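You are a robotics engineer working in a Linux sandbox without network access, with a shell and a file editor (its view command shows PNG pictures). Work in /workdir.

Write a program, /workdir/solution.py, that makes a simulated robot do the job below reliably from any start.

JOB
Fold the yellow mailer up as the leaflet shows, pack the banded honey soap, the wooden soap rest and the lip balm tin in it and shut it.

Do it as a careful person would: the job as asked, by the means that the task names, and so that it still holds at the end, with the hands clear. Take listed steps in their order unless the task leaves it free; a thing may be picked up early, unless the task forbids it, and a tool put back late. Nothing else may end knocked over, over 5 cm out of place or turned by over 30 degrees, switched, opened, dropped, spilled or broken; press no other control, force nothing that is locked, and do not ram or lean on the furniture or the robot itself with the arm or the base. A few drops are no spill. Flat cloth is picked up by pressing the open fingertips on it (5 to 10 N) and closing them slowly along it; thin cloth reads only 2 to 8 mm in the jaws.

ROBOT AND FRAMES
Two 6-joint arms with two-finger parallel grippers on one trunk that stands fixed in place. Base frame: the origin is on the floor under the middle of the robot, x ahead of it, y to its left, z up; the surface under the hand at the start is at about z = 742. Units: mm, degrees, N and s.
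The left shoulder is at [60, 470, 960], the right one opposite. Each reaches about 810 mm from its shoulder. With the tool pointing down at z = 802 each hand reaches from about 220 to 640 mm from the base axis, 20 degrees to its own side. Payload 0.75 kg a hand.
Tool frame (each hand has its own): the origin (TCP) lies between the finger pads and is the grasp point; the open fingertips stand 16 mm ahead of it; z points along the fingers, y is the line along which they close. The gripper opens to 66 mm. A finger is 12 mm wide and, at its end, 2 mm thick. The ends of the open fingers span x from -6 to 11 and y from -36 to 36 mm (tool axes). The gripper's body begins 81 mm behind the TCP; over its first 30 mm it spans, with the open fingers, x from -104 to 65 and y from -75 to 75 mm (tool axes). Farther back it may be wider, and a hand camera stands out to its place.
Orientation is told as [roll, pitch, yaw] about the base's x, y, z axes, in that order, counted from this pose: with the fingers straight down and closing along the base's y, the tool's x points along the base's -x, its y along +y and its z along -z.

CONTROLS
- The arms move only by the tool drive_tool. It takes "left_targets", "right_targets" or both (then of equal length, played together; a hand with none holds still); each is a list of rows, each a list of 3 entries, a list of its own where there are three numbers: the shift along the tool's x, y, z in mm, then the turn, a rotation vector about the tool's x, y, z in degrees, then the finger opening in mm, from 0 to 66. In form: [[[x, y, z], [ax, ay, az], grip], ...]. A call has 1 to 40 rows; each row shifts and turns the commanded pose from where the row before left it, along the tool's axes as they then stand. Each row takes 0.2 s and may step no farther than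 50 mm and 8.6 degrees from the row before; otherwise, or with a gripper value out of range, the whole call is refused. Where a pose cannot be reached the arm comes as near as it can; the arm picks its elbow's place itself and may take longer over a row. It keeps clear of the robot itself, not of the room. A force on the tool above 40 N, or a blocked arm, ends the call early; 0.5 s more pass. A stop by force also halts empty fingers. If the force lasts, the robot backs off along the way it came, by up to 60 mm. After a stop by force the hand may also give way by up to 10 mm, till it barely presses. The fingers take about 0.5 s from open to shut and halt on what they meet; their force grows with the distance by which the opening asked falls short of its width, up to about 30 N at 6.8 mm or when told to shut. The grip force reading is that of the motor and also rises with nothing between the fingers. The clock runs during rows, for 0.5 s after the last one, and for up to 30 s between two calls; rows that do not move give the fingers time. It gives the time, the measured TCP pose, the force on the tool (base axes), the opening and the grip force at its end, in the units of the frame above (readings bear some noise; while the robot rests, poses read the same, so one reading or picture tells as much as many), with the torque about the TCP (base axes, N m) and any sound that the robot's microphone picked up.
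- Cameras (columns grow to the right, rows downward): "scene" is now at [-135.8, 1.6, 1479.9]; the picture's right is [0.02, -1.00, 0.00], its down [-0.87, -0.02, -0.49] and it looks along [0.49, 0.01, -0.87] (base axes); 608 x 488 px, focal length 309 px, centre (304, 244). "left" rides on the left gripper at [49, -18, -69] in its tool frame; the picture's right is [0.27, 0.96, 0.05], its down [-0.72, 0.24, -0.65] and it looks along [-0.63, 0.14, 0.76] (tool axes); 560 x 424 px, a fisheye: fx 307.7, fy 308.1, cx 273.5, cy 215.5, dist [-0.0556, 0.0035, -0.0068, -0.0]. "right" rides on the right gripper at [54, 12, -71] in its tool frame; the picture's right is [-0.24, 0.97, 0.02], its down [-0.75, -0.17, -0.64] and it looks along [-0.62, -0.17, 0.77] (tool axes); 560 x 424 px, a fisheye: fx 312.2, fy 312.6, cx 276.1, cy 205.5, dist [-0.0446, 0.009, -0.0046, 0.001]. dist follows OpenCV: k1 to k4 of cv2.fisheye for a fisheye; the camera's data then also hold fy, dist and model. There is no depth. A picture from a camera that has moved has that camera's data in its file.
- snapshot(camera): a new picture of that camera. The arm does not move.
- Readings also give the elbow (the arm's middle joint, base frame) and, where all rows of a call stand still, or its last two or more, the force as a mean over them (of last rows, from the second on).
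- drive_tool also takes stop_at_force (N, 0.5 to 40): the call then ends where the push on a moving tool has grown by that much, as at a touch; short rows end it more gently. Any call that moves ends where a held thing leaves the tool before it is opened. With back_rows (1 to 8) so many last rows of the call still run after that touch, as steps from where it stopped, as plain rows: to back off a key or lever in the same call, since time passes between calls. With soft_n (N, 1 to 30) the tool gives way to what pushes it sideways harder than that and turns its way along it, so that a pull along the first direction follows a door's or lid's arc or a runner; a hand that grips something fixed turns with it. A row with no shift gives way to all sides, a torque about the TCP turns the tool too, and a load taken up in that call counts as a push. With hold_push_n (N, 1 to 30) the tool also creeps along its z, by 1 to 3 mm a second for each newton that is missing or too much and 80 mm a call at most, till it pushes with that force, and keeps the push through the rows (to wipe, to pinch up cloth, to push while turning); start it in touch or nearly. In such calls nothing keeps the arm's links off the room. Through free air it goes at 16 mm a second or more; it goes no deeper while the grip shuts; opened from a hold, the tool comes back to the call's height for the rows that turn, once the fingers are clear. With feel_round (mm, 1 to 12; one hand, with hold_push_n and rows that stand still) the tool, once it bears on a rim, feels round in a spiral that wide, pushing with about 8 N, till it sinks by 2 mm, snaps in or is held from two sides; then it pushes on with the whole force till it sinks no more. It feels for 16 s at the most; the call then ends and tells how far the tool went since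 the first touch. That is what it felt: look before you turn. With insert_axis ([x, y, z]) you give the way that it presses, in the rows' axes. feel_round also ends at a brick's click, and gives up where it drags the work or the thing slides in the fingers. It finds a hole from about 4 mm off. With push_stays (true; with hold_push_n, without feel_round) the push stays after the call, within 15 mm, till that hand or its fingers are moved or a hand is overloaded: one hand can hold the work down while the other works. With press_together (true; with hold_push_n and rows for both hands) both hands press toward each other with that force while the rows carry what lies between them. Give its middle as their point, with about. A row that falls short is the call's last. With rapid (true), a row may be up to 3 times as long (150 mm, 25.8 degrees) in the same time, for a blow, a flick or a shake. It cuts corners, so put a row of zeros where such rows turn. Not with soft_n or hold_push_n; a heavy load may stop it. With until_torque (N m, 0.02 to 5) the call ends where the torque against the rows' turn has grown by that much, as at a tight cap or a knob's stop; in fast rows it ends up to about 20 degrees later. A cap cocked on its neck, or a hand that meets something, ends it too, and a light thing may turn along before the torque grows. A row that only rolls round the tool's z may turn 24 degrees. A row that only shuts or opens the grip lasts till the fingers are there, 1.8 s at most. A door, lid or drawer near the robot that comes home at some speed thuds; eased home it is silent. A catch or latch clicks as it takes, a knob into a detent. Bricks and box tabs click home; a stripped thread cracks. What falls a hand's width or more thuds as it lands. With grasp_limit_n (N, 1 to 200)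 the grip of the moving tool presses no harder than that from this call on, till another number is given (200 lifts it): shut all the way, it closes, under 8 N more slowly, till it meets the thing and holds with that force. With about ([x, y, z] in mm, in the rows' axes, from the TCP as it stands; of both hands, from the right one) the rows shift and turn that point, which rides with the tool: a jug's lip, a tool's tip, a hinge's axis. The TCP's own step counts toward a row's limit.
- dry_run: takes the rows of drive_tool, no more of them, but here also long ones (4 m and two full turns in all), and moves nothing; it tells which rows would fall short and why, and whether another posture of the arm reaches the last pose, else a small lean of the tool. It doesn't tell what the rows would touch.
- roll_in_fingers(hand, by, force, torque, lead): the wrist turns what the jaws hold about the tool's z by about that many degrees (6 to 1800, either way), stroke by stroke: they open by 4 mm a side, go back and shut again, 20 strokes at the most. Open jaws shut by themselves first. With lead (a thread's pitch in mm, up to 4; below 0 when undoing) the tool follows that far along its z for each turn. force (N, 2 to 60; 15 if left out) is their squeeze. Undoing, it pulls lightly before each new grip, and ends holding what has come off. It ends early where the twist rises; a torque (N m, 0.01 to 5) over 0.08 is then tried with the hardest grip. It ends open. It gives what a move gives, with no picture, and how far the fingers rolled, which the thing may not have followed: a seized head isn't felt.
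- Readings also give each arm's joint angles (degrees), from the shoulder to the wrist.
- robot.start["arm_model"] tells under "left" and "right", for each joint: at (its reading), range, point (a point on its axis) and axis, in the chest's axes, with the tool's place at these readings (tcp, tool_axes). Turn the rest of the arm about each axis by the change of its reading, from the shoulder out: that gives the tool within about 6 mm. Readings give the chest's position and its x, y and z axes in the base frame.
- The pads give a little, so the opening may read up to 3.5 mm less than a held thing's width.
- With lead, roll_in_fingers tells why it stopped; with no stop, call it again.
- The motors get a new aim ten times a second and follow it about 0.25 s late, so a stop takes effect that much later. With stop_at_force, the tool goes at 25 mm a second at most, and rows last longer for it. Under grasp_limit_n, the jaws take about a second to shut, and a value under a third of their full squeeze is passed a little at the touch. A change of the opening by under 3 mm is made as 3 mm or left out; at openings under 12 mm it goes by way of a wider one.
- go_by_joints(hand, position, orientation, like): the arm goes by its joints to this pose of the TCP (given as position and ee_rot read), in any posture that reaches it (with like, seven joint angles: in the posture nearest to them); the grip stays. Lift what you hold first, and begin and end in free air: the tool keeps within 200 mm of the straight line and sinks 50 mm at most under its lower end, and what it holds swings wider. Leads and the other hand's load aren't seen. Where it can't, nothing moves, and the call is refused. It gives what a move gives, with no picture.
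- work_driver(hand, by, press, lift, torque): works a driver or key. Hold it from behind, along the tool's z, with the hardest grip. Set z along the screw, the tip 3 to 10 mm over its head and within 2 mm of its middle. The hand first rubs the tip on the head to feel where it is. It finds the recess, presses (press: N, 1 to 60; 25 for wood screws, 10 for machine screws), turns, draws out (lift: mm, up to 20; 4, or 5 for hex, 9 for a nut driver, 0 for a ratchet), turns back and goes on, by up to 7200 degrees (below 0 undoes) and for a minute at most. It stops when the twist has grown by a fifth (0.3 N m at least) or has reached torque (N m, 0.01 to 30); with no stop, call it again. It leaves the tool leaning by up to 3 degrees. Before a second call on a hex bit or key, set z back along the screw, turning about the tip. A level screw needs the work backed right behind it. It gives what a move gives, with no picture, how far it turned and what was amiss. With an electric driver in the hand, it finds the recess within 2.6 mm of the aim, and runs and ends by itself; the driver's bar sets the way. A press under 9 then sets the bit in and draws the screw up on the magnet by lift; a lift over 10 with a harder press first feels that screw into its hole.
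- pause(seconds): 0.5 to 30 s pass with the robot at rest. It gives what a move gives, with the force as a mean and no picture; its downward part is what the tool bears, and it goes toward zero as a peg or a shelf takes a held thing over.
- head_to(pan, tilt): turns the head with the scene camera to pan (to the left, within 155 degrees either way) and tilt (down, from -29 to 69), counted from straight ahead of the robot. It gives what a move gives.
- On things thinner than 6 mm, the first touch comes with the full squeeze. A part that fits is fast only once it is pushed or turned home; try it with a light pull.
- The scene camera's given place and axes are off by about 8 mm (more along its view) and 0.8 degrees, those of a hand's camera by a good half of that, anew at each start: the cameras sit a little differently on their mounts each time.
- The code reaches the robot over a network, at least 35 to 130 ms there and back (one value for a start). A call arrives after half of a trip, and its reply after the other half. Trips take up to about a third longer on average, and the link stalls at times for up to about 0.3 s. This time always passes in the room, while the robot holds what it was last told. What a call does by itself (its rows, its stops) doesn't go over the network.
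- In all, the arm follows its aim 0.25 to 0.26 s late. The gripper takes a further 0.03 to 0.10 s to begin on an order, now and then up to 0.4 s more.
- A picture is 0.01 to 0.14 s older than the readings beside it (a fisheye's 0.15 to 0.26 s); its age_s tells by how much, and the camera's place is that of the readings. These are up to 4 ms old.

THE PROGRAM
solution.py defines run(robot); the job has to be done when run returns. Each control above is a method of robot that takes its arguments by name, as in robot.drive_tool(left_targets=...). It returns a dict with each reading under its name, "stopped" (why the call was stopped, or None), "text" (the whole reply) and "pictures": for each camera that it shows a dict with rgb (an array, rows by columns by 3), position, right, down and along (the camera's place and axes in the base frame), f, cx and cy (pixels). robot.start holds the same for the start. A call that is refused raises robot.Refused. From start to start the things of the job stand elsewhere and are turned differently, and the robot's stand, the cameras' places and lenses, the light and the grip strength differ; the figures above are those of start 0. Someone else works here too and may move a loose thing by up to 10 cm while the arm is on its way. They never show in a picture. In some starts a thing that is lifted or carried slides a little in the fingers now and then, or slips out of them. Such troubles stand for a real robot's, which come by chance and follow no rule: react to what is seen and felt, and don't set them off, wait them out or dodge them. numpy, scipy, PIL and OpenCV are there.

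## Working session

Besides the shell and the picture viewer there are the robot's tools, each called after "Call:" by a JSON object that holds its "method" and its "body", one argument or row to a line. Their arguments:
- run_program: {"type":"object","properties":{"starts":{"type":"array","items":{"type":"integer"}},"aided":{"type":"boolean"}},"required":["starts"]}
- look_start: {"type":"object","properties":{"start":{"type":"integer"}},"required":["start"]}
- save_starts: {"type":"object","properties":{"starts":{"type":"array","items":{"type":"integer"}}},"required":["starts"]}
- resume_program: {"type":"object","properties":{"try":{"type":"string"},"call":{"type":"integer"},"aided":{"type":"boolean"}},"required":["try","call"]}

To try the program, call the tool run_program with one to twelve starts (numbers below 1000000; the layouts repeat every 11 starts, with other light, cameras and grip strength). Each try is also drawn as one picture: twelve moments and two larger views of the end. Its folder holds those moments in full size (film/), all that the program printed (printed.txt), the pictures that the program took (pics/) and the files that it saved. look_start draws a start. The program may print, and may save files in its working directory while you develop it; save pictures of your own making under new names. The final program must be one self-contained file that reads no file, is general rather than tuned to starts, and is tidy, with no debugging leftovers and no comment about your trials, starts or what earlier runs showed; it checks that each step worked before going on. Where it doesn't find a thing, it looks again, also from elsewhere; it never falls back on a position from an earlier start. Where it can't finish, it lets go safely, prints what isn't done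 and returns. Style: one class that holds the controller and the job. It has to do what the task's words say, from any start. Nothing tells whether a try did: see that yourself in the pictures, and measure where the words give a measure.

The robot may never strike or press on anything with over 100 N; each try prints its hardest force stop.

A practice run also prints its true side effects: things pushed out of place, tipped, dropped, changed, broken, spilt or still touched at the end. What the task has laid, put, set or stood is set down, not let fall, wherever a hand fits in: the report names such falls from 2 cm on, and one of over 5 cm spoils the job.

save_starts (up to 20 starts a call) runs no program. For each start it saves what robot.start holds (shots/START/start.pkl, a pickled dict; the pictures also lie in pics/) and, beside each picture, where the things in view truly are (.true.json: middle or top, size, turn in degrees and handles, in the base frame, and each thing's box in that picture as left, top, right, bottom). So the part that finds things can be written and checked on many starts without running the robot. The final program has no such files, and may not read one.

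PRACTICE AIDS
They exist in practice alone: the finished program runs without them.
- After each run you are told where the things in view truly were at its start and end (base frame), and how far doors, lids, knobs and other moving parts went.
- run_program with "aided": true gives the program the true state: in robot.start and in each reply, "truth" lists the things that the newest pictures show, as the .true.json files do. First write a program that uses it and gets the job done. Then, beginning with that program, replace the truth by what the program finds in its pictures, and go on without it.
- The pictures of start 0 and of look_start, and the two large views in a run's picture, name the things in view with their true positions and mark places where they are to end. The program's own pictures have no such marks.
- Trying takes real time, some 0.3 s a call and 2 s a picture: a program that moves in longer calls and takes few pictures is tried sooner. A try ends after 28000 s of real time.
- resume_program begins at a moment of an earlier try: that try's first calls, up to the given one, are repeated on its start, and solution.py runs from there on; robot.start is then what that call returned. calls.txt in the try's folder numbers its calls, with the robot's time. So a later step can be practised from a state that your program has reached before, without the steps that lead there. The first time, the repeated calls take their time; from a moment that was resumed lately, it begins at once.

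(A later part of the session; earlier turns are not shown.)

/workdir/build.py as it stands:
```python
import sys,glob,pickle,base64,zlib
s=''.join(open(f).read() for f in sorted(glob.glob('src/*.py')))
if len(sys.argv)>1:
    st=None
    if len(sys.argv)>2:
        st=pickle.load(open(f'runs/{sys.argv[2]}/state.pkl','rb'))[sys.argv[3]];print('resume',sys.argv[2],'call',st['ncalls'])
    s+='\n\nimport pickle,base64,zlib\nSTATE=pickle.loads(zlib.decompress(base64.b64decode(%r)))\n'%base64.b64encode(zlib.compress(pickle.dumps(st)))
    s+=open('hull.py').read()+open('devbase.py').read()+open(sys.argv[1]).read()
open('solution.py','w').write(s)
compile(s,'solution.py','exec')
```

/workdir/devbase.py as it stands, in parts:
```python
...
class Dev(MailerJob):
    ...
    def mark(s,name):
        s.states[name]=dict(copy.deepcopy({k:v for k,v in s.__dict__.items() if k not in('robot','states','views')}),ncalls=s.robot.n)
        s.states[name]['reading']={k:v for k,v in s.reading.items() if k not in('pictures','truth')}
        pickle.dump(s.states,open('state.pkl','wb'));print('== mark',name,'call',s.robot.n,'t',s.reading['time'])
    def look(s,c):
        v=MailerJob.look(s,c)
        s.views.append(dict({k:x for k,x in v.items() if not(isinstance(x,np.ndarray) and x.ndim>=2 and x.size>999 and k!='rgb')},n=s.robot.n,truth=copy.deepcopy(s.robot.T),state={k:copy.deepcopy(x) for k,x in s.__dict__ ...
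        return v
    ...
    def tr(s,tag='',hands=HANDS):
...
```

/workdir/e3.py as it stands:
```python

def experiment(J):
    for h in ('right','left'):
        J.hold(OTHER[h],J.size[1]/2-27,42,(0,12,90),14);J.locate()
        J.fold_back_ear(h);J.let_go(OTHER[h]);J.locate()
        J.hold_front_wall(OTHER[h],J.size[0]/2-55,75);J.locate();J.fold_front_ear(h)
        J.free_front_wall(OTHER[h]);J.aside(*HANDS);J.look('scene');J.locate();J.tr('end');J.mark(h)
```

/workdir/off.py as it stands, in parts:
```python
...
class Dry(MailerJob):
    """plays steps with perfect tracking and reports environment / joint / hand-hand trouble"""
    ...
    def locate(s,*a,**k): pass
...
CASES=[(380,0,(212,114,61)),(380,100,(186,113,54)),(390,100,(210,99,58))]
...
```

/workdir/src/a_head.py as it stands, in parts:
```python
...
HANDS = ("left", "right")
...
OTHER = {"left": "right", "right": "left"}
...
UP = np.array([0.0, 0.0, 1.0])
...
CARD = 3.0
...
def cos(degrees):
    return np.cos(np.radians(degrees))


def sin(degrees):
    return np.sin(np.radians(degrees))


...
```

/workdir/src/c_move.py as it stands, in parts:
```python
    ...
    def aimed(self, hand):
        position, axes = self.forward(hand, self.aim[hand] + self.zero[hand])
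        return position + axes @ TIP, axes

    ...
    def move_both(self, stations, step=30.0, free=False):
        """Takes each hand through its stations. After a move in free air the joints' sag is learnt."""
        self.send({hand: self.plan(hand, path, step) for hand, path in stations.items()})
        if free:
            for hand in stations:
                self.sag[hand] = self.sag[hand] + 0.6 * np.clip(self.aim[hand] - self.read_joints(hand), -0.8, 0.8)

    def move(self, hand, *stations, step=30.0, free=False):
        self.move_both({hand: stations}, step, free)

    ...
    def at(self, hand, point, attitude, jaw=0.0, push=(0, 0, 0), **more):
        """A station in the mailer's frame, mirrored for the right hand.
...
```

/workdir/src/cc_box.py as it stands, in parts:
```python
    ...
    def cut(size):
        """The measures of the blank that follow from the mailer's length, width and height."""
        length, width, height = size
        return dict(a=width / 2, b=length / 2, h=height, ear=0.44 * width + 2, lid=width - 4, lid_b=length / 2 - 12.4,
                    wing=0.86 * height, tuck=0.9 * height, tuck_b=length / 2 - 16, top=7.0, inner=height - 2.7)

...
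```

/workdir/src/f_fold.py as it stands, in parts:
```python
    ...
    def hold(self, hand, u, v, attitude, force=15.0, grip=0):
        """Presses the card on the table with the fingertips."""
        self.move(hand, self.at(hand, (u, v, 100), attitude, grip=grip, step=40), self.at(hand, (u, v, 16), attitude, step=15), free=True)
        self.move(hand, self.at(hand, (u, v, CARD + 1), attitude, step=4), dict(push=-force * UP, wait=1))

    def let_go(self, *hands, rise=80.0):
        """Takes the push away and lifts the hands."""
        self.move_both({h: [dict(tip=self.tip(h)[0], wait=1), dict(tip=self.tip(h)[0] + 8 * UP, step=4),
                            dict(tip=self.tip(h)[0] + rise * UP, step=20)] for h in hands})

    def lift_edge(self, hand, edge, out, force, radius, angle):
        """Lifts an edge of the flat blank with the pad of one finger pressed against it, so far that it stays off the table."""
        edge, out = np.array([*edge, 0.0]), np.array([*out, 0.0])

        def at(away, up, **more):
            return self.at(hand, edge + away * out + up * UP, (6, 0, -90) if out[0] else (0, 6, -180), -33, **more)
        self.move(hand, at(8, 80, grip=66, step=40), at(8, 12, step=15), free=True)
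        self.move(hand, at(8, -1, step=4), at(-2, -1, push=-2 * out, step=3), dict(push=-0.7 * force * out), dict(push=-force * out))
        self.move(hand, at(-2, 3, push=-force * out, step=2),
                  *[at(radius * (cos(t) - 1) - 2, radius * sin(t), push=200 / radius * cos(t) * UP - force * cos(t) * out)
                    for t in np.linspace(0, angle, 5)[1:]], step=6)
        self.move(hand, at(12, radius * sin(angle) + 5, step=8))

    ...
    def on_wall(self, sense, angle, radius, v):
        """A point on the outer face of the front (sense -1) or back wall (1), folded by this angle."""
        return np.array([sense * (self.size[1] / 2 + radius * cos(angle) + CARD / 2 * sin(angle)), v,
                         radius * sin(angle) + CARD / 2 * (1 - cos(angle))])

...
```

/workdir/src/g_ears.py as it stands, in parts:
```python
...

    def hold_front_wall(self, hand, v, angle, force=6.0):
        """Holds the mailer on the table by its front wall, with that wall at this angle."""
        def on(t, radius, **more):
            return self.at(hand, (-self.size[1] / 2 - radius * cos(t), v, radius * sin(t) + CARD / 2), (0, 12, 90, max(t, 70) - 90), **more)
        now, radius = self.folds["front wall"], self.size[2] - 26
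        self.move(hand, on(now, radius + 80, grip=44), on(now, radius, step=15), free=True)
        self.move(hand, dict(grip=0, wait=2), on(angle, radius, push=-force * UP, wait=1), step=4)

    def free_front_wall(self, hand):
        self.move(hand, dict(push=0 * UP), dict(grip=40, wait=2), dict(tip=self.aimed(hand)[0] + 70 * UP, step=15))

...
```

Call:
{"method": "resume_program", "body": {
  "try": "034_start0",
  "call": 73,
  "aided": true
}}

```text
start 0: the program ran to its end; ended at 317 s after 33 calls; force stops 0; side effects: none; picture: runs/036_start0/film.png
truly, at the start (base frame, mm): yellow mailer middle [333.0, -40.0, 744.0], turned -99.0 degrees; banded honey soap middle [450.0, 317.0, 753.0], turned 56.0 degrees; yellow mailer inside top [337.0, -41.0, 745.0], turned -99.0 degrees; wooden soap rest middle [491.0, -316.0, 751.0], turned 89.0 degrees; lip balm tin middle [370.0, -297.0, 752.0], turned -73.0 degrees; yellow mailer left outer wall middle [355.0, 95.0, 744.0], turned to -0.0 degrees (shut 90.0, open 0.0); yellow mailer left wall top middle [360.0, 128.0, 744.0], turned to 0.0 degrees (shut 90.0, open 0.0); yellow mailer left front ear middle [268.0, 99.0, 744.0], turned to -0.0 degrees (shut 90.0, open 0.0); yellow mailer left inner wall middle [365.0, 161.0, 744.0], turned to 0.0 degrees (shut 90.0, open 0.0); yellow mailer left back ear middle [438.0, 72.0, 744.0], turned to 0.0 degrees (shut 90.0, open 0.0); yellow mailer front wall middle [246.0, -26.0, 744.0], turned to 0.0 degrees (shut 90.0, open 0.0); yellow mailer back wall middle [419.0, -55.0, 744.0], turned to -0.0 degrees (shut 90.0, open 0.0); yellow mailer right inner wall middle [300.0, -242.0, 744.0], turned to 0.0 degrees (shut 90.0, open 0.0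); yellow mailer right wall top middle [305.0, -209.0, 744.0], turned to 0.0 degrees (shut 90.0, open 0.0); yellow mailer right outer wall middle [311.0, -175.0, 744.0], turned to 0.0 degrees (shut 90.0, open 0.0); yellow mailer left lid wing middle [523.0, 47.0, 744.0], turned to 0.0 degrees (shut 90.0, open 0.0)
truly, at the end (base frame, mm): yellow mailer middle [387.0, 5.0, 744.0], turned -93.0 degrees; banded honey soap middle [450.0, 317.0, 753.0], turned 56.0 degrees; yellow mailer inside top [391.0, 4.0, 745.0], turned -93.0 degrees; wooden soap rest middle [491.0, -316.0, 751.0], turned 89.0 degrees; lip balm tin middle [370.0, -297.0, 752.0], turned -73.0 degrees; yellow mailer right inner wall middle [375.0, -199.0, 745.0], turned to -0.0 degrees (shut 90.0, open 0.0); yellow mailer left inner wall middle [399.0, 208.0, 744.0], turned to -0.0 degrees (shut 90.0, open 0.0); yellow mailer right wall top middle [377.0, -166.0, 744.0], turned to 0.0 degrees (shut 90.0, open 0.0); yellow mailer left wall top middle [397.0, 175.0, 744.0], turned to 0.0 degrees (shut 90.0, open 0.0); yellow mailer right front ear middle [341.0, -94.0, 779.0], turned to 92.4 degrees (shut 90.0, open 0.0); yellow mailer right outer wall middle [379.0, -132.0, 744.0], turned to 0.4 degrees (shut 90.0, open 0.0); yellow mailer left front ear middle [352.0, 107.0, 779.0], turned to 94.6 degrees (shut 90.0, open 0.0); yellow mailer left outer wall middle [395.0, 141.0, 744.0], turned to 0.1 degrees (shut 90.0, open 0.0); yellow mailer right back ear middle [438.0, -101.0, 782.0], turned to 90.4 degrees (shut 90.0, open 0.0); yellow mailer right lid wing middle [513.0, -120.0, 833.0], turned to 0.1 degrees (shut 90.0, open 0.0); yellow mailer left back ear middle [449.0, 104.0, 782.0],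 turned to 90.6 degrees (shut 90.0, open 0.0)
truly, parts that move: yellow mailer left outer wall turns from 90 (shut) to 0 (open) degrees: -0 at the start, -0 to 0.1 on the way, 0.1 at the end; yellow mailer left wall top turns from 90 (shut) to 0 (open) degrees: 0 at the start, 0 to 0.1 on the way, 0 at the end; yellow mailer left front ear turns from 90 (shut) to 0 (open) degrees: -0 at the start, -27 to 172 on the way, 94.6 at the end; yellow mailer left inner wall turns from 90 (shut) to 0 (open) degrees: 0 at the start, 0 to 0 on the way, -0 at the end; yellow mailer left back ear turns from 90 (shut) to 0 (open) degrees: 0 at the start, 0 to 172 on the way, 90.6 at the end; yellow mailer front wall turns from 90 (shut) to 0 (open) degrees: 0 at the start, 0 to 82.1 on the way, 74.9 at the end; yellow mailer back wall turns from 90 (shut) to 0 (open) degrees: -0 at the start, -0 to 60.6 on the way, 49.9 at the end; yellow mailer right inner wall turns from 90 (shut) to 0 (open) degrees: 0 at the start, 0 to 0 on the way, -0 at the end
```

```bash
cd /workdir && ./p
```

```text
## /workdir/runs/036_start0
75 hold: L[28 42 4] m[-2 0 0] F[-4 4 29] g0 <rail90/lid 1,fp0/base -0,fm0/base -0> bw=59 fw=80 lfe=-27 rfe=-27
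77 _back_ear: R[37 -107 29] m[4 -4 -3] F[1 -1 -2] g0 <fp-0/rbe -0,fm0/rbe -1> bw=61 rbe=91
78 _back_ear: R[60 -73 15] m[5 -5 -2] F[-4 -3 1] g0 <fp0/rbe -1,fm-0/rbe -1> bw=43 rbe=172
79 _back_ear: R[30 -147 103] m[2 -2 -2] F[0 1 -1] g0 <> bw=48 rbe=91
82 ront_wall: L[-67 51 35] m[-1 1 -1] F[2 -2 3] g2 <fp-0/fw -1,fm-0/fw -0> box[-2 -1 0] y0 t0 fw=76 lfe=-23 rfe=-24
85 front_ear: R[-63 -78 29] m[6 -4 -1] F[0 -3 2] g44 <fp0/rfe 2> box[2 4 0] y1 t0 rfe=150
86 front_ear: R[-59 -74 26] m[1 0 0] F[-3 -2 1] g8 <fp-0/rfe -0,fm33/fw -1,fm36/rfe -0> box[-1 4 0] y1 t0 bw=50 fw=82 rfe=172
87 front_ear: R[-64 -123 107] m[1 0 0] F[0 0 -2] g52 <> box[-1 2 0] y0 t0 fw=75 rfe=92
88 ront_wall: L[-65 51 105] m[-1 0 0] F[0 -1 -2] g40 <> 
90 end: L[-83 292 152] m[-3 -3 2] F[2 -1 -1] g40 <> R[-54 -304 153] m[0 0 3] F[1 1 0] g52 <> 
== mark right call 90 t 255.8
92 hold: R[32 -44 4] m[2 -2 0] F[-3 -4 22] g0 <fp0/base 0,fm-0/base 0> 
94 _back_ear: L[40 107 33] m[2 5 -2] F[2 -1 -2] g0 <fp0/lbe -0,fm-0/lbe 0> bw=60 lbe=90
95 _back_ear: L[62 73 18] m[5 6 1] F[-3 2 1] g0 <fp-0/lbe -0,fm0/lbe -0> bw=43 lbe=172
96 _back_ear: L[31 147 108] m[-2 2 -1] F[0 -1 -2] g0 <> bw=47 lbe=91
99 ront_wall: R[-65 -50 34] m[2 1 -1] F[0 2 11] g2 <fp-0/fw 0,fm-0/fw -1> box[0 2 0] y1 t0 
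101 front_ear: L[-64 78 29] m[6 4 -1] F[-1 3 0] g44 <fm-0/lfe -0> box[3 -4 0] y-3 t0 lfe=154
102 front_ear: L[-57 75 27] m[4 0 1] F[-1 0 1] g8 <fp33/fw -1,fp36/lfe 0,fm-0/lfe -0> box[-1 -4 0] y-2 t0 bw=49 fw=82 lfe=172
103 front_ear: L[-64 125 108] m[2 1 1] F[-1 0 -1] g50 <> box[2 -4 0] y-2 t0 fw=75 lfe=95
104 ront_wall: R[-66 -52 104] m[0 0 -2] F[1 0 -1] g40 <> box[2 -4 0] y-2 t0 
106 end: L[-90 297 151] m[-2 0 1] F[2 -1 0] g50 <> R[-53 -300 152] m[-2 2 2] F[1 2 0] g40 <> 
== mark left call 106 t 317.0
. 
```

```bash
cd /workdir
cat > src/h_sides.py <<'E'

    # ------------------------------------------------------------------ side walls

    def astride(self, hand, grip, height, inward, **more):
        """A station with the outer finger on the outside of the upright side wall."""
        return self.at(hand, (-6, self.size[0] / 2 + 2, height), (8, inward, -180), -grip / 2, grip=grip, **more)

    def roll_side(self, hand):
        """Raises a side wall and rolls its inner half over the ears. Ends with the double wall in the jaws."""
        c = self.cut(self.size)
        b, h = c["b"], c["h"]
        radius = h + c["top"] + c["inner"]
        self.lift_edge(hand, (0, b + radius), (0, 1), 5, radius, 32)

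        def outer(t, force, off=0.0):
            return self.at(hand, (0, b + radius * cos(t) + off - 2, max(radius * sin(t) - 16, 1)), (0, 10, -180), -33, push=(0, -force, 0))

        def inner(v, z, grip):
            return self.at(hand, (-6, v, z), (8, 20, -180), grip / 2, grip=grip)
        self.move(hand, outer(12, 0, 16), outer(5, 0, 16), step=12)
        self.move(hand, *[outer(t, 4 - t / 30) for t in (5, 5, 15, 30, 45, 60, 75, 90)], step=8)
        self.move(hand, outer(70, 0), self.at(hand, (0, b + 90, radius + 20), (0, 10, -180)), inner(b + radius, radius, 50),
                  inner(b + radius, 50, 50), step=15)
        self.move(hand, inner(b + 70, 65, 50), inner(b + 10, h + 35, 50), step=8)
        self.move(hand, inner(b - 25, h + 30, 50), self.astride(hand, 50, h - 13, 20), step=6)
        self.move(hand, self.astride(hand, 42, h - 35, 10), step=4)
        self.move(hand, self.astride(hand, 30, 22, 5), self.astride(hand, 20, 20, 0), step=4)

    def draw_back_wall(self, hand):
        """Takes a back ear and turns it down onto the base, which sets the back wall upright."""
        a = self.size[1] / 2

        def on(t, **more):
            point = (a - 38 * sin(t) + 16 * cos(t), self.size[0] / 2 - 3, 38 * cos(t) + 16 * sin(t) + CARD / 2)
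            return self.at(hand, point, (0, 5, -180, 0.8 * (62 - t)), **more)
        now = self.folds["back wall"]
        above = on(now, grip=44)
        self.move(hand, dict(above, tip=above["tip"] + 70 * UP), on(now, step=15), free=True)
        self.move(hand, dict(grip=0, wait=2), on(70), on(91, push=-3 * UP, wait=1), step=4)
E
cat > e4.py <<'E'

def experiment(J):
    h,o='left','right'
    J.hold(o,5,40,(5,12,90),12);J.locate()
    J.roll_side(h);J.let_go(o);J.locate();J.look('scene');J.mark('rolled')
    J.draw_back_wall(o);J.look('scene');J.mark('drawn')
    J.move(h,J.astride(h,10,20,0,wait=2))
    J.move(h,dict(grip=0,wait=3));J.look('scene');J.look('left');J.mark('pinched')
    J.move(h,dict(grip=40,wait=3))
E
cat > t.py <<'E'
from off import *
F={'front wall':75,'back wall':49}
for c in CASES:
  for h in HANDS:
    D=Dry(*c,folds=F);D.hold(OTHER[h],5,40,(5,12,90),12);D.roll_side(h);D.let_go(OTHER[h]);D.draw_back_wall(OTHER[h])
E
python3 t.py; python3 build.py e4.py 036_start0 left
```

```text
## 380 0 (212, 114, 61)
roll_side 14 60 {'l q6lim': 2, 'l jump': -173}
roll_side 16 54 {'l q6lim': 1, 'l jump': -173}
## 380 0 (212, 114, 61)
roll_side 14 60 {'r q6lim': 2, 'r jump': -173}
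roll_side 16 54 {'r q6lim': 1, 'r jump': -173}
## 380 100 (186, 113, 54)
roll_side 16 54 {'l q6lim': -4, 'l jump': -175}
roll_side 17 54 {'l q6lim': 2, 'l jump': -173}
roll_side 19 4 {'hands rail/cam': 7}
let_go 2 9 {'hands rail/cam': 6}
## 380 100 (186, 113, 54)
roll_side 19 4 {'hands cam/rail': 7}
let_go 2 8 {'hands cam/rail': 6}
## 390 100 (210, 99, 58)
roll_side 12 6 {'l q6lim': 1}
roll_side 13 25 {'l q6lim': 2}
roll_side 16 49 {'l q6lim': 0}
roll_side 17 12 {'l q6lim': 1}
## 390 100 (210, 99, 58)
resume 036_start0 call 106
```

```bash
cd /workdir && python3 - <<'E'
s=open('src/h_sides.py').read()
i=s.index('    def astride');j=s.index('    def draw_back_wall')
s=s[:i]+'''    def astride(self, hand, grip, height, ahead=30, inward=0, **more):
        """A station with the outer finger on the outside of the upright side wall."""
        return self.at(hand, (0, self.size[0] / 2 + 2, height), (ahead, inward, 0), grip / 2, grip=grip, **more)

    def roll_side(self, hand):
        """Raises a side wall and rolls its inner half over the ears. Ends with the double wall in the jaws."""
        c = self.cut(self.size)
        b, h = c["b"], c["h"]
        radius = h + c["top"] + c["inner"]
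        self.lift_edge(hand, (0, b + radius), (0, 1), 5, radius, 32)

        def inner(v, z, grip=0, force=0.0):
            return self.at(hand, (0, v, z), (0, 28 - grip / 6, 0), -grip / 2, grip=grip, push=(0, -force, 0))
        self.move(hand, self.at(hand, (0, b + radius + 12, 100), (0, 6, 0), grip=0), inner(b + radius + 12, 20), inner(b + radius + 12, 1), step=15)
        self.move(hand, *[inner(b + radius * cos(t), max(radius * sin(t) - 18, 1), 0, 3 - t / 30) for t in (5, 15, 30, 45, 60)], step=8)
        self.move(hand, inner(b + 10, h + 35, 50), inner(b - 25, h + 30, 50), step=8)
        self.move(hand, self.astride(hand, 50, h - 13, 0, 20), step=6)
        self.move(hand, self.astride(hand, 42, h - 35, 10, 8), step=4)
        self.move(hand, self.astride(hand, 30, 22, 20, 3), self.astride(hand, 20, 20), step=4)

'''+s[j:]
open('src/h_sides.py','w').write(s)
s=open('src/f_fold.py').read()
s=s.replace("(6, 0, -90) if out[0] else (0, 6, -180), -33, **more)","*(((6, 0, -90), -33) if out[0] else ((0, 4, 0), 33)), **more)")
s=s.replace("at(-2, -1, push=-2 * out, step=3), dict(push=-0.7 * force * out), dict(push=-force * out))","*[at(-2, -1, push=-share * force * out, step=3) for share in (0.4, 0.7, 1)])")
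open('src/f_fold.py','w').write(s)
E
sed -i 's/J.astride(h,10,20,0,wait=2)/J.astride(h,10,20,wait=2)/; s/5,40,(5,12,90)/5,44,(5,14,90)/' e4.py t.py
python3 t.py; python3 build.py e4.py 036_start0 left
```

```text
## 380 0 (212, 114, 61)
## 380 0 (212, 114, 61)
## 380 100 (186, 113, 54)
let_go 2 8 {'hands rail/cam': 13}
## 380 100 (186, 113, 54)
let_go 2 8 {'hands cam/rail': 13}
## 390 100 (210, 99, 58)
## 390 100 (210, 99, 58)
resume 036_start0 call 106
```

Call:
{"method": "resume_program", "body": {
  "try": "036_start0",
  "call": 106,
  "aided": true
}}

```text
start 0: the program ran to its end; ended at 379 s after 23 calls; force stops 0; side effects: gift right back ear is still touched; gift right front ear is still touched; picture: runs/037_start0/film.png
truly, at the start (base frame, mm): yellow mailer middle [333.0, -40.0, 744.0], turned -99.0 degrees; banded honey soap middle [450.0, 317.0, 753.0], turned 56.0 degrees; yellow mailer inside top [337.0, -41.0, 745.0], turned -99.0 degrees; wooden soap rest middle [491.0, -316.0, 751.0], turned 89.0 degrees; lip balm tin middle [370.0, -297.0, 752.0], turned -73.0 degrees; yellow mailer left outer wall middle [355.0, 95.0, 744.0], turned to -0.0 degrees (shut 90.0, open 0.0); yellow mailer left wall top middle [360.0, 128.0, 744.0], turned to 0.0 degrees (shut 90.0, open 0.0); yellow mailer left front ear middle [268.0, 99.0, 744.0], turned to -0.0 degrees (shut 90.0, open 0.0); yellow mailer left inner wall middle [365.0, 161.0, 744.0], turned to 0.0 degrees (shut 90.0, open 0.0); yellow mailer left back ear middle [438.0, 72.0, 744.0], turned to 0.0 degrees (shut 90.0, open 0.0); yellow mailer front wall middle [246.0, -26.0, 744.0], turned to 0.0 degrees (shut 90.0, open 0.0); yellow mailer back wall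 middle [419.0, -55.0, 744.0], turned to -0.0 degrees (shut 90.0, open 0.0); yellow mailer right inner wall middle [300.0, -242.0, 744.0], turned to 0.0 degrees (shut 90.0, open 0.0); yellow mailer right wall top middle [305.0, -209.0, 744.0], turned to 0.0 degrees (shut 90.0, open 0.0); yellow mailer right outer wall middle [311.0, -175.0, 744.0], turned to 0.0 degrees (shut 90.0, open 0.0); yellow mailer left lid wing middle [523.0, 47.0, 744.0], turned to 0.0 degrees (shut 90.0, open 0.0)
truly, at the end (base frame, mm): yellow mailer middle [400.0, 6.0, 748.0], turned -100.0 degrees; banded honey soap middle [450.0, 317.0, 753.0], turned 56.0 degrees; yellow mailer inside top [405.0, 5.0, 750.0], turned -100.0 degrees; wooden soap rest middle [491.0, -316.0, 751.0], turned 89.0 degrees; lip balm tin middle [370.0, -297.0, 752.0], turned -73.0 degrees; yellow mailer left front ear middle [375.0, 115.0, 788.0], turned to 84.9 degrees (shut 90.0, open 0.0); yellow mailer right back ear middle [418.0, -105.0, 776.0], turned to 83.3 degrees (shut 90.0, open 0.0); yellow mailer right outer wall middle [378.0, -129.0, 744.0], turned to 2.3 degrees (shut 90.0, open 0.0); yellow mailer left outer wall middle [423.0, 141.0, 754.0], turned to 0.2 degrees (shut 90.0, open 0.0); yellow mailer right front ear middle [341.0, -87.0, 780.0], turned to 94.5 degrees (shut 90.0, open 0.0); yellow mailer left back ear middle [452.0, 100.0, 784.0], turned to 90.5 degrees (shut 90.0, open 0.0); yellow mailer right wall top middle [372.0, -162.0, 744.0], turned to 0.0 degrees (shut 90.0, open 0.0); yellow mailer left wall top middle [429.0, 174.0, 755.0], turned to -0.1 degrees (shut 90.0, open 0.0); yellow mailer right inner wall middle [366.0, -195.0, 744.0], turned to -0.0 degrees (shut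 90.0, open 0.0); yellow mailer right lid wing middle [451.0, -126.0, 860.0], turned to 0.1 degrees (shut 90.0, open 0.0); yellow mailer left inner wall middle [434.0, 207.0, 757.0], turned to 0.1 degrees (shut 90.0, open 0.0)
truly, parts that move: yellow mailer left outer wall turns from 90 (shut) to 0 (open) degrees: -0 at the start, -0 to 0.8 on the way, 0.2 at the end; yellow mailer left wall top turns from 90 (shut) to 0 (open) degrees: 0 at the start, -0.1 to 0.1 on the way, -0.1 at the end; yellow mailer left front ear turns from 90 (shut) to 0 (open) degrees: -0 at the start, -27 to 172 on the way, 84.9 at the end; yellow mailer left inner wall turns from 90 (shut) to 0 (open) degrees: 0 at the start, 0 to 0.1 on the way, 0.1 at the end; yellow mailer left back ear turns from 90 (shut) to 0 (open) degrees: 0 at the start, 0 to 172 on the way, 90.5 at the end; yellow mailer front wall turns from 90 (shut) to 0 (open) degrees: 0 at the start, 0 to 82.1 on the way, 71.2 at the end; yellow mailer back wall turns from 90 (shut) to 0 (open) degrees: -0 at the start, -0 to 60.6 on the way, 50.2 at the end; yellow mailer right inner wall turns from 90 (shut) to 0 (open) degrees: 0 at the start, 0 to 0 on the way, -0 at the end
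```

```bash
cd /workdir && ./p
```

```text
## /workdir/runs/037_start0
108 hold: R[6 -46 4] m[1 -2 0] F[-3 -4 21] g0 <fp0/base 0,fm-0/base -0> bw=50 fw=75 lbe=91 lfe=95 rbe=90 rfe=92
110 lift_edge: L[2 203 3] m[2 5 1] F[-7 12 14] g66 <fp0/liw 2,fm0/low 2,fm-0/lwt 2> 
111 lift_edge: L[-2 169 71] m[-2 -9 1] F[0 0 -1] g66 <> 
112 lift_edge: L[1 212 74] m[1 0 -1] F[2 -1 0] g66 <> 
113 roll_side: L[-2 243 2] m[-2 -2 1] F[-6 5 8] g0 <> 
114 roll_side: L[-2 167 91] m[-2 -2 -1] F[1 0 -3] g0 <> 
115 roll_side: L[1 106 81] m[1 2 -2] F[-1 1 -1] g50 <> 
116 roll_side: L[2 85 55] m[2 1 -2] F[-2 2 1] g50 <> 
117 roll_side: L[1 89 26] m[1 3 -3] F[-1 2 1] g42 <> 
118 roll_side: L[3 98 20] m[3 0 0] F[0 1 1] g20 <> 
== mark rolled call 120 t 354.2
123 back_wall: R[23 -105 19] m[4 -2 2] F[1 1 6] g2 <fm51/rfe 1,fm18/rbe -1> box[12 5 4] y-7 t2 fw=71 row=2
== mark drawn call 124 t 374.4
125 xperiment: L[3 103 19] m[3 1 -1] F[1 -3 -1] g9 <fp66/fw 1,fp30/lfe -1> box[11 5 4] y-7 t2 
126 xperiment: L[5 108 18] m[5 6 -2] F[0 2 0] g2 <fp66/fw 2,fp3/lfe -1,fm66/fw 3,fm3/lfe 1> box[12 2 4] y-7 t2 lfe=85 rfe=94
== mark pinched call 128 t 377.3
129 xperiment: L[4 105 19] m[4 2 -1] F[1 -3 -1] g40 <> box[12 2 4] y-7 t2 
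. 
```

```bash
cd /workdir && python3 - <<'E'
s=open('src/h_sides.py').read()
i=s.index('        self.lift_edge(hand, (0, b');j=s.index('        self.move(hand, inner(b + 10, h + 35')
s=s[:i]+'''        holder = OTHER[hand]

        def inner(v, z, grip=0, force=0.0):
            return self.at(hand, (np.interp(z, (0, 90), (-15, 0)), v, z), (0, np.interp(z, (0, 90), (36, 24)) - grip / 12, 0), -grip / 2,
                           grip=grip, push=(0, -force, 0))
        self.hold_front_wall(holder, b - 50, 78)
        self.locate()
        held = self.aimed(holder)[0]
        self.move(hand, inner(b + radius + 12, 100), inner(b + radius + 12, 20), free=True)
        self.move_both({holder: [dict(tip=held + 26 * UP)], hand: [inner(b + radius + 10, 3)]}, step=6)
        self.move(hand, inner(b + radius - 6, 3, 0, 2), step=4)
        self.move_both({holder: [dict(tip=held, step=4), dict(push=-9 * UP)], hand: [inner(b + radius - 8, 12, 0, 2)]}, step=2)
        self.move(hand, *[inner(b + radius * cos(t) - 3, radius * sin(t) - 18, 0, 2.5 - t / 30) for t in (20, 30)], step=8)
        self.move(hand, *[inner(b + radius * cos(t) - 3, radius * sin(t) - 18, 0, 2.5 - t / 30) for t in (45, 60)], step=8)
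'''+s[j:]
open('src/h_sides.py','w').write(s)
E
cat > e4.py <<'E'

def experiment(J):
    h,o='left','right'
    J.roll_side(h);J.mark('rolled')
    J.move(o,J.at(o,(-J.size[1]/2+1,J.size[0]/2-50,J.size[2]-25),(0,12,90,2),push=(0,0,-5),wait=1),step=3)
    J.move(h,J.astride(h,10,20,wait=2));J.mark('front')
    J.free_front_wall(o);J.locate();J.look('scene')
    J.draw_back_wall(o);J.look('scene');J.mark('drawn')
    J.move(h,dict(grip=0,wait=3));J.look('scene');J.look('left');J.mark('pinched')
    J.move(h,dict(grip=40,wait=3))
E
sed -i 's/D.hold(OTHER\[h\],5,44,(5,14,90),12);//' t.py
python3 t.py; python3 build.py e4.py 036_start0 left
```

```text
## 380 0 (212, 114, 61)
## 380 0 (212, 114, 61)
## 380 100 (186, 113, 54)
roll_side 22 4 {'hands rail/cam': 10}
let_go 2 8 {'hands rail/cam': 11}
## 380 100 (186, 113, 54)
roll_side 22 4 {'hands cam/rail': 10}
let_go 2 9 {'hands cam/rail': 11}
## 390 100 (210, 99, 58)
## 390 100 (210, 99, 58)
resume 036_start0 call 106
```

Call:
{"method": "resume_program", "body": {
  "try": "036_start0",
  "call": 106,
  "aided": true
}}

```text
start 0: the program ran to its end; ended at 345 s after 11 calls; force stops 1, the hardest at 47 N; side effects: gift front is still touched; gift left inner is still touched; picture: runs/038_start0/film.png
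truly, at the start (base frame, mm): yellow mailer middle [333.0, -40.0, 744.0], turned -99.0 degrees; banded honey soap middle [450.0, 317.0, 753.0], turned 56.0 degrees; yellow mailer inside top [337.0, -41.0, 745.0], turned -99.0 degrees; wooden soap rest middle [491.0, -316.0, 751.0], turned 89.0 degrees; lip balm tin middle [370.0, -297.0, 752.0], turned -73.0 degrees; yellow mailer left outer wall middle [355.0, 95.0, 744.0], turned to -0.0 degrees (shut 90.0, open 0.0); yellow mailer left wall top middle [360.0, 128.0, 744.0], turned to 0.0 degrees (shut 90.0, open 0.0); yellow mailer left front ear middle [268.0, 99.0, 744.0], turned to -0.0 degrees (shut 90.0, open 0.0); yellow mailer left inner wall middle [365.0, 161.0, 744.0], turned to 0.0 degrees (shut 90.0, open 0.0); yellow mailer left back ear middle [438.0, 72.0, 744.0], turned to 0.0 degrees (shut 90.0, open 0.0); yellow mailer front wall middle [246.0, -26.0, 744.0], turned to 0.0 degrees (shut 90.0, open 0.0); yellow mailer back wall middle [419.0, -55.0, 744.0], turned to -0.0 degrees (shut 90.0, open 0.0); yellow mailer right inner wall middle [300.0, -242.0, 744.0], turned to 0.0 degrees (shut 90.0, open 0.0); yellow mailer right wall top middle [305.0, -209.0, 744.0], turned to 0.0 degrees (shut 90.0, open 0.0); yellow mailer right outer wall middle [311.0, -175.0, 744.0], turned to 0.0 degrees (shut 90.0, open 0.0); yellow mailer left lid wing middle [523.0, 47.0, 744.0], turned to 0.0 degrees (shut 90.0, open 0.0)
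truly, at the end (base frame, mm): yellow mailer middle [390.0, -2.0, 744.0], turned -96.0 degrees; banded honey soap middle [450.0, 317.0, 753.0], turned 56.0 degrees; yellow mailer inside top [395.0, -2.0, 745.0], turned -96.0 degrees; wooden soap rest middle [491.0, -316.0, 751.0], turned 89.0 degrees; lip balm tin middle [370.0, -297.0, 752.0], turned -73.0 degrees; yellow mailer left wall top middle [399.0, 86.0, 805.0], turned to 48.4 degrees (shut 90.0, open 0.0); yellow mailer left inner wall middle [396.0, 53.0, 807.0], turned to 26.6 degrees (shut 90.0, open 0.0); yellow mailer left outer wall middle [400.0, 96.0, 774.0], turned to 104.1 degrees (shut 90.0, open 0.0); yellow mailer right front ear middle [338.0, -99.0, 779.0], turned to 92.4 degrees (shut 90.0, open 0.0); yellow mailer front wall middle [324.0, 5.0, 773.0], turned to 71.8 degrees (shut 90.0, open 0.0); yellow mailer left back ear middle [454.0, 82.0, 780.0], turned to 120.6 degrees (shut 90.0, open 0.0); yellow mailer left front ear middle [344.0, 84.0, 775.0], turned to 150.6 degrees (shut 90.0, open 0.0); yellow mailer right outer wall middle [377.0, -138.0, 744.0], turned to 0.4 degrees (shut 90.0, open 0.0); yellow mailer left lid wing middle [523.0, 103.0, 842.0], turned to 0.0 degrees (shut 90.0, open 0.0); yellow mailer right back ear middle [432.0, -109.0, 782.0], turned to 90.4 degrees (shut 90.0, open 0.0); yellow mailer back wall middle [464.0, -9.0, 770.0], turned to 56.9 degrees (shut 90.0, open 0.0)
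truly, parts that move: yellow mailer left outer wall turns from 90 (shut) to 0 (open) degrees: -0 at the start, -0 to 104.1 on the way, 104.1 at the end; yellow mailer left wall top turns from 90 (shut) to 0 (open) degrees: 0 at the start, 0 to 51.3 on the way, 48.4 at the end; yellow mailer left front ear turns from 90 (shut) to 0 (open) degrees: -0 at the start, -0 to 151.3 on the way, 150.6 at the end; yellow mailer left inner wall turns from 90 (shut) to 0 (open) degrees: 0 at the start, 0 to 26.6 on the way, 26.6 at the end; yellow mailer left back ear turns from 90 (shut) to 0 (open) degrees: 0 at the start, 0 to 120.6 on the way, 120.6 at the end; yellow mailer front wall turns from 90 (shut) to 0 (open) degrees: 0 at the start, 0 to 77.8 on the way, 71.8 at the end; yellow mailer back wall turns from 90 (shut) to 0 (open) degrees: -0 at the start, -0 to 56.9 on the way, 56.9 at the end; yellow mailer right inner wall turns from 90 (shut) to 0 (open) degrees: 0 at the start, 0 to 0 on the way, -0 at the end
```

```bash
cd /workdir && ./p
```

```text
## /workdir/runs/038_start0
108 ront_wall: R[-65 -57 32] m[0 -1 -4] F[0 -1 6] g2 <fp-0/fw 0,fm-0/fw -1> box[-2 0 0] y0 t0 bw=50 fw=78 lbe=91 lfe=95 rbe=90 rfe=92
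110 roll_side: R[-63 -56 59] m[-1 0 -3] F[1 0 -2] g2 <> L[-15 242 2] m[0 -1 -1] F[0 0 2] g0 <> box[-1 1 15] y-1 t14 fw=65
111 roll_side: L[-12 230 2] m[2 4 -1] F[-6 8 7] g0 <fm15/liw -1> box[-1 0 15] y-1 t14 
112 roll_side: R[-61 -60 32] m[1 -4 -4] F[-1 -4 15] g2 <fp0/fw 0,fm-0/fw -1> L[-11 223 13] m[2 -1 1] F[1 1 -2] g0 <fm18/liw 0> box[2 -4 0] y-1 t0 fw=78 liw=5 low=9 lwt=6
113 roll_side: L[-9 212 44] m[-1 -1 -2] F[1 0 -2] g0 <fm15/liw 0> box[2 -4 0] y-1 t0 liw=8 low=20 lwt=9
114 roll_side: L[3 170 92] m[3 4 0] F[-2 3 -1] g0 <fp0/liw 3,fm9/liw -1> box[5 -6 0] y-3 t0 liw=12 low=44 lwt=13
115 roll_side: L[5 111 81] m[5 7 -2] F[-3 2 2] g50 <fm0/liw -1> box[5 -6 0] y-3 t0 lbe=97 lfe=112 liw=7 low=95 lwt=10
116 roll_side: L[7 89 61] m[7 5 4] F[-6 7 11] g50 <fm0/liw -1> box[5 -6 0] y-3 t0 fw=76 lbe=115 lfe=151 liw=15 low=101 lwt=51
 !! 117 drive_tool ['stopped in row 7 (left hand): the force on the tool passed its limit at 47 N (the readings are from after the stop); the commanded pose is now the measured one']
117 HINDERED roll_side: L[8 81 61] m[0 0 0] F[-2 3 5] g41 <fm0/liw -1> R[-63 -60 30] m[-1 -4 -6] F[0 0 6] g3 <fp0/fw 1,fm24/fw -1> box[5 -7 0] y-3 t0 bw=57 fw=72 lbe=121 liw=27 low=104 lwt=48
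 apart (61, 'rail', 'cam')
EXC Hindered('a hand was stopped on its way') [('move_both', 'try: MailerJob.move_both(s,st,step,free)'), ('move_both', 'self.send({hand: self.plan(hand, path, step) for h'), ('send', 'r=MailerJob.send(s,plans);s.last=list(plans)'), ('send', 'raise Hindered("a
. 
```

```bash
cd /workdir
python3 - <<'E'
s=open('src/h_sides.py').read()
i=s.index('    def astride');j=s.index('    def draw_back_wall')
s=s[:i]+'''    def raise_side(self, hand):
        """Raises an outer side wall. The other hand tips the mailer up by its front wall to let the fingers under the edge."""
        c = self.cut(self.size)
        b, radius, holder = c["b"], c["h"] + c["top"] + c["inner"], OTHER[hand]

        def finger(v, z, force=0.0):
            u, inward = (np.interp(z, (0, 100), ends) for ends in ((-15, -5), (36, 20)))
            return self.at(hand, (u, v, z), (0, inward, 0), grip=0, push=(0, -force, 0))
        self.hold_front_wall(holder, 80)
        self.locate()
        self.move(hand, finger(b + radius + 12, 100), finger(b + radius + 12, 20), free=True)
        self.move_both({holder: [dict(tip=self.aimed(holder)[0] + 28 * UP)], hand: [finger(b + radius + 10, 4)]}, step=6)
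        self.move(hand, finger(b + radius - 6, 4, 1.5), step=4)
        self.move_both({holder: [self.on_front_wall(holder, 88, step=4), dict(push=-7 * UP)], hand: [finger(b + radius - 8, 12, 1.5)]}, step=2)
        self.move(hand, *[finger(b + radius * cos(t) - 3, radius * sin(t) - 18, max(2 - t / 30, 0)) for t in (20, 30, 45, 60, 75)],
                  finger(b - 8, radius - 30), step=8)
        self.move(holder, self.on_front_wall(holder, 95, push=-5 * UP, wait=2), step=3)
        self.move(hand, finger(b + 40, radius - 30), finger(b + 110, radius - 35), finger(b + 130, radius + 20), step=12)
        self.free_front_wall(holder)

    def astride(self, hand, grip, height, **more):
        """A station with the outer finger on the outside of the upright side wall."""
        return self.at(hand, (-6, self.size[0] / 2 + 2, height), (10, grip / 12, -180), -grip / 2, grip=grip, **more)

    def roll_side(self, hand):
        """Rolls the inner half of a raised side wall over the ears. Ends with the double wall in the jaws."""
        c = self.cut(self.size)
        b, h, radius = c["b"], c["h"], c["inner"] - 14

        def finger(outer, inner, out=0.0):
            point = (-6, b + h * cos(outer) + radius * cos(inner) + 3 * sin(inner) + out, h * sin(outer) + radius * sin(inner) + 3 - 2 * cos(inner))
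            return self.at(hand, point, (10, 5, -180), 33, grip=66)
        start = finger(40, 60, 20)
        self.move(hand, dict(start, tip=start["tip"] + 50 * UP), start, free=True)
        self.move(hand, *[finger(*angles) for angles in ((45, 70), (70, 105), (82, 135), (88, 160))], step=8)
        self.move(hand, finger(90, 180), finger(90, 197), step=5)
        self.move(hand, self.astride(hand, 44, h - 28), step=4)
        self.move(hand, self.astride(hand, 30, h - 37), self.astride(hand, 20, h - 40), step=4)

'''+s[j:]
open('src/h_sides.py','w').write(s)
s=open('src/g_ears.py').read()
i=s.index('    def hold_front_wall');j=s.index('    def free_front_wall')
s=s[:i]+'''    def on_front_wall(self, hand, angle, out=0.0, **more):
        """A station with the jaws round the front wall when it stands at this angle."""
        radius = self.size[2] - 26 + out
        point = (-self.size[1] / 2 - radius * cos(angle), self.size[0] / 2 - 50, radius * sin(angle) + CARD / 2)
        return self.at(hand, point, (0, 12, 90, max(angle, 70) - 90), **more)

    def hold_front_wall(self, hand, angle):
        """Holds the mailer on the table by its front wall, with that wall at this angle."""
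        now = self.folds["front wall"]
        self.move(hand, self.on_front_wall(hand, now, 80, grip=44), self.on_front_wall(hand, now, step=15), free=True)
        self.move(hand, dict(grip=0, wait=2), self.on_front_wall(hand, angle, push=-6 * UP, wait=1), step=4)

'''+s[j:]
open('src/g_ears.py','w').write(s)
E
sed -i 's/J.size\[0\]\/2-55,75/75/' e3.py
cat > e4.py <<'E'

def experiment(J):
    h,o='left','right'
    J.raise_side(h);J.locate();J.mark('raised')
    J.draw_back_wall(o);J.locate();J.look('scene');J.mark('drawn')
    J.roll_side(h);J.mark('rolled')
    J.move(h,J.astride(h,10,20,wait=2))
    J.move(h,dict(grip=0,wait=3));J.look('scene');J.look('left');J.mark('pinched')
    J.move(h,dict(grip=40,wait=3))
E
cat > t.py <<'E'
from off import *
F={'front wall':75,'back wall':49}
for c in CASES:
  for h in HANDS:
    D=Dry(*c,folds=F);D.raise_side(h);D.draw_back_wall(OTHER[h]);D.roll_side(h)
E
python3 t.py; python3 build.py e4.py 036_start0 left
```

```text
## 380 0 (212, 114, 61)
## 380 0 (212, 114, 61)
## 380 100 (186, 113, 54)
## 380 100 (186, 113, 54)
## 390 100 (210, 99, 58)
## 390 100 (210, 99, 58)
resume 036_start0 call 106
```

Call:
{"method": "resume_program", "body": {
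  "try": "036_start0",
  "call": 106,
  "aided": true
}}

```text
start 0: the program ran to its end; ended at 388 s after 24 calls; force stops 0; side effects: gift right back ear is still touched; gift left inner is still touched; gift right front ear is still touched; picture: runs/039_start0/film.png
truly, at the start (base frame, mm): yellow mailer middle [333.0, -40.0, 744.0], turned -99.0 degrees; banded honey soap middle [450.0, 317.0, 753.0], turned 56.0 degrees; yellow mailer inside top [337.0, -41.0, 745.0], turned -99.0 degrees; wooden soap rest middle [491.0, -316.0, 751.0], turned 89.0 degrees; lip balm tin middle [370.0, -297.0, 752.0], turned -73.0 degrees; yellow mailer left outer wall middle [355.0, 95.0, 744.0], turned to -0.0 degrees (shut 90.0, open 0.0); yellow mailer left wall top middle [360.0, 128.0, 744.0], turned to 0.0 degrees (shut 90.0, open 0.0); yellow mailer left front ear middle [268.0, 99.0, 744.0], turned to -0.0 degrees (shut 90.0, open 0.0); yellow mailer left inner wall middle [365.0, 161.0, 744.0], turned to 0.0 degrees (shut 90.0, open 0.0); yellow mailer left back ear middle [438.0, 72.0, 744.0], turned to 0.0 degrees (shut 90.0, open 0.0); yellow mailer front wall middle [246.0, -26.0, 744.0], turned to 0.0 degrees (shut 90.0, open 0.0); yellow mailer back wall middle [419.0, -55.0, 744.0], turned to -0.0 degrees (shut 90.0, open 0.0); yellow mailer right inner wall middle [300.0, -242.0, 744.0], turned to 0.0 degrees (shut 90.0, open 0.0); yellow mailer right wall top middle [305.0, -209.0, 744.0], turned to 0.0 degrees (shut 90.0, open 0.0); yellow mailer right outer wall middle [311.0, -175.0, 744.0], turned to 0.0 degrees (shut 90.0, open 0.0); yellow mailer left lid wing middle [523.0, 47.0, 744.0], turned to 0.0 degrees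 (shut 90.0, open 0.0)
truly, at the end (base frame, mm): yellow mailer middle [408.0, 12.0, 744.0], turned -108.0 degrees; banded honey soap middle [450.0, 317.0, 753.0], turned 56.0 degrees; yellow mailer inside top [412.0, 11.0, 745.0], turned -108.0 degrees; wooden soap rest middle [491.0, -316.0, 751.0], turned 89.0 degrees; lip balm tin middle [370.0, -297.0, 752.0], turned -73.0 degrees; yellow mailer left outer wall middle [441.0, 113.0, 775.0], turned to 89.3 degrees (shut 90.0, open 0.0); yellow mailer left inner wall middle [436.0, 98.0, 782.0], turned to 107.6 degrees (shut 90.0, open 0.0); yellow mailer right back ear middle [412.0, -104.0, 777.0], turned to 73.9 degrees (shut 90.0, open 0.0); yellow mailer left front ear middle [403.0, 122.0, 778.0], turned to 89.3 degrees (shut 90.0, open 0.0); yellow mailer left wall top middle [440.0, 111.0, 807.0], turned to 50.0 degrees (shut 90.0, open 0.0); yellow mailer right outer wall middle [367.0, -118.0, 744.0], turned to 0.7 degrees (shut 90.0, open 0.0); yellow mailer left back ear middle [476.0, 98.0, 778.0], turned to 89.3 degrees (shut 90.0, open 0.0); yellow mailer right front ear middle [340.0, -75.0, 778.0], turned to 88.1 degrees (shut 90.0, open 0.0); yellow mailer right wall top middle [356.0, -150.0, 745.0], turned to 0.1 degrees (shut 90.0, open 0.0); yellow mailer right inner wall middle [346.0, -182.0, 745.0], turned to -0.0 degrees (shut 90.0, open 0.0); yellow mailer right lid wing middle [450.0, -124.0, 859.0], turned to 0.1 degrees (shut 90.0, open 0.0)
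truly, parts that move: yellow mailer left outer wall turns from 90 (shut) to 0 (open) degrees: -0 at the start, -0 to 94.8 on the way, 89.3 at the end; yellow mailer left wall top turns from 90 (shut) to 0 (open) degrees: 0 at the start, 0 to 65.2 on the way, 50 at the end; yellow mailer left front ear turns from 90 (shut) to 0 (open) degrees: -0 at the start, -0 to 120.7 on the way, 89.3 at the end; yellow mailer left inner wall turns from 90 (shut) to 0 (open) degrees: 0 at the start, 0 to 113.9 on the way, 107.6 at the end; yellow mailer left back ear turns from 90 (shut) to 0 (open) degrees: 0 at the start, 0 to 114.2 on the way, 89.3 at the end; yellow mailer front wall turns from 90 (shut) to 0 (open) degrees: 0 at the start, 0 to 92.4 on the way, 78 at the end; yellow mailer back wall turns from 90 (shut) to 0 (open) degrees: -0 at the start, -0 to 79.5 on the way, 79.4 at the end; yellow mailer right inner wall turns from 90 (shut) to 0 (open) degrees: 0 at the start, 0 to 0 on the way, -0 at the end
```

```bash
cd /workdir && ./p
```

```text
## /workdir/runs/039_start0
108 ront_wall: R[-64 -56 32] m[-1 -1 -4] F[0 0 5] g2 <fp-0/fw 0,fm-0/fw -1> box[-2 0 0] y0 t0 bw=50 fw=80 lbe=91 lfe=95 rbe=90 rfe=92
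110 aise_side: R[-62 -56 61] m[-1 -1 -3] F[0 0 -2] g2 <> L[-16 242 2] m[-2 0 -2] F[0 -1 1] g0 <> box[-2 0 15] y0 t15 fw=66
111 aise_side: L[-9 229 3] m[5 2 -1] F[-1 4 0] g0 <fm12/liw 0> box[0 -2 15] y-1 t15 
112 aise_side: R[-58 -59 32] m[0 -4 -4] F[-1 -3 11] g2 <fp0/fw 1,fm12/fw -1> L[-11 224 12] m[3 -1 0] F[-1 2 -1] g0 <fm18/liw -0> box[-1 -3 0] y-1 t0 fw=88 liw=5 low=9 lwt=6
113 aise_side: L[0 102 95] m[5 5 -2] F[-2 2 0] g0 <fp-0/liw 0,fm-0/liw -1> box[2 -5 0] y-2 t0 low=85 lwt=11
114 aise_side: R[-54 -59 32] m[0 -3 -4] F[-3 -4 8] g2 <fp0/fw 1,fm6/fw -1> box[2 -4 0] y-2 t0 fw=92
115 aise_side: L[-4 238 147] m[1 2 0] F[0 0 -1] g0 <> box[2 -4 0] y-2 t0 liw=1 low=42 lwt=6
116 ront_wall: R[-52 -56 104] m[2 -1 -3] F[0 1 -1] g40 <> box[2 -3 0] y-2 t0 fw=80
== mark raised call 116 t 348.0
119 back_wall: R[21 -102 26] m[3 1 9] F[0 0 10] g2 <fp-0/rbe 0,fm51/rfe 1,fm0/rbe -1> box[22 12 8] y-11 t4 bw=80 rbe=78 row=3
== mark drawn call 120 t 367.5
122 roll_side: L[3 112 78] m[9 12 0] F[-2 3 2] g66 <fp0/liw -0> box[2 -3 1] y-1 t1 lbe=113 lfe=117 liw=12 low=94 lwt=42 row=1
123 roll_side: L[4 101 58] m[10 6 8] F[-1 3 13] g66 <fp-0/liw -0> box[2 -3 0] y-2 t0 lfe=121 liw=34 lwt=65
124 roll_side: L[5 83 44] m[11 -2 9] F[0 1 8] g44 <fp0/liw -0,fm0/low 2> box[-1 -1 0] y-2 t0 lbe=109 lfe=110 liw=85 lwt=37 rbe=75
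125 roll_side: L[1 94 28] m[7 -3 7] F[-1 -1 13] g22 <fp0/liw -1,fm6/lfe 3,fm0/low -1,fm39/lwt 3> box[-2 -2 0] y-2 t0 fw=77 lbe=89 lfe=89 liw=107 low=89 lwt=54
== mark rolled call 125 t 383.9
126 xperiment: L[1 96 28] m[7 -6 8] F[0 -2 13] g17 <fp-0/liw -1,fm6/lfe 2,fm0/low -1,fm39/lwt 2> box[-2 -2 0] y-2 t0 liw=113
127 xperiment: L[1 96 28] m[7 -6 8] F[0 -1 14] g17 <fp-0/liw -1,fm6/lfe 2,fm-0/low -1,fm39/lwt 2> box[-2 -2 0] y-2 t0 lwt=52
== mark pinched call 129 t 386.6
130 xperiment: L[-4 99 20] m[2 -4 0] F[0 -2 3] g40 <fp-0/liw -0> box[-2 -1 0] y-2 t0 liw=108 lwt=50 rfe=88
. 
```

```bash
cd /workdir && cat > e5.py <<'E'

def experiment(J):
    self=J
    c = self.cut(self.size)
    a, b, h = c["a"], c["b"], c["h"]
    self.hold("right", h - a + 8, b - 22, (-3, 38, 25), 12)
    self.locate()
    def against(t, force):
        grip, radius, ahead, inward = (np.interp(t, (30, 80), ends) for ends in ((66, 24), (h - 3, h - 10), (12, 20), (0, 15)))
        v = np.interp(t, (60, 120), (54 - b, 68 - b))
        return self.at("left", self.on_wall(-1, t, radius, v) - max(12 * cos(t), 0) * UP, (ahead, inward, -90), -grip / 2, grip=grip,
                       push=force * np.array([sin(max(t, 70)), 0, cos(max(t, 70))]))
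    self.move("left", *[self.at("left", (-a - h - 3, 54 - b, z), (12, 0, -90), -33, grip=66) for z in (100, 25)], free=True)
    self.move("left", *[against(t, 3) for t in range(40, 111, 10)], step=5)
    for T,F in ((0,13),(0,13),(0,13),(20,13),(0,19),(0,23)):
        self.move("left", against(100,2),against(125, 4), against(140, 5), against(160, F), dict(wait=2), step=5)
        if T: J.reading=J.robot.pause(seconds=T);J.tr('paused',['left'])
        self.move("left", *[against(t, 0) for t in (125, 100, 90,75)], step=8)
E
python3 build.py e5.py 034_start0 back
```

```text
resume 034_start0 call 64
```

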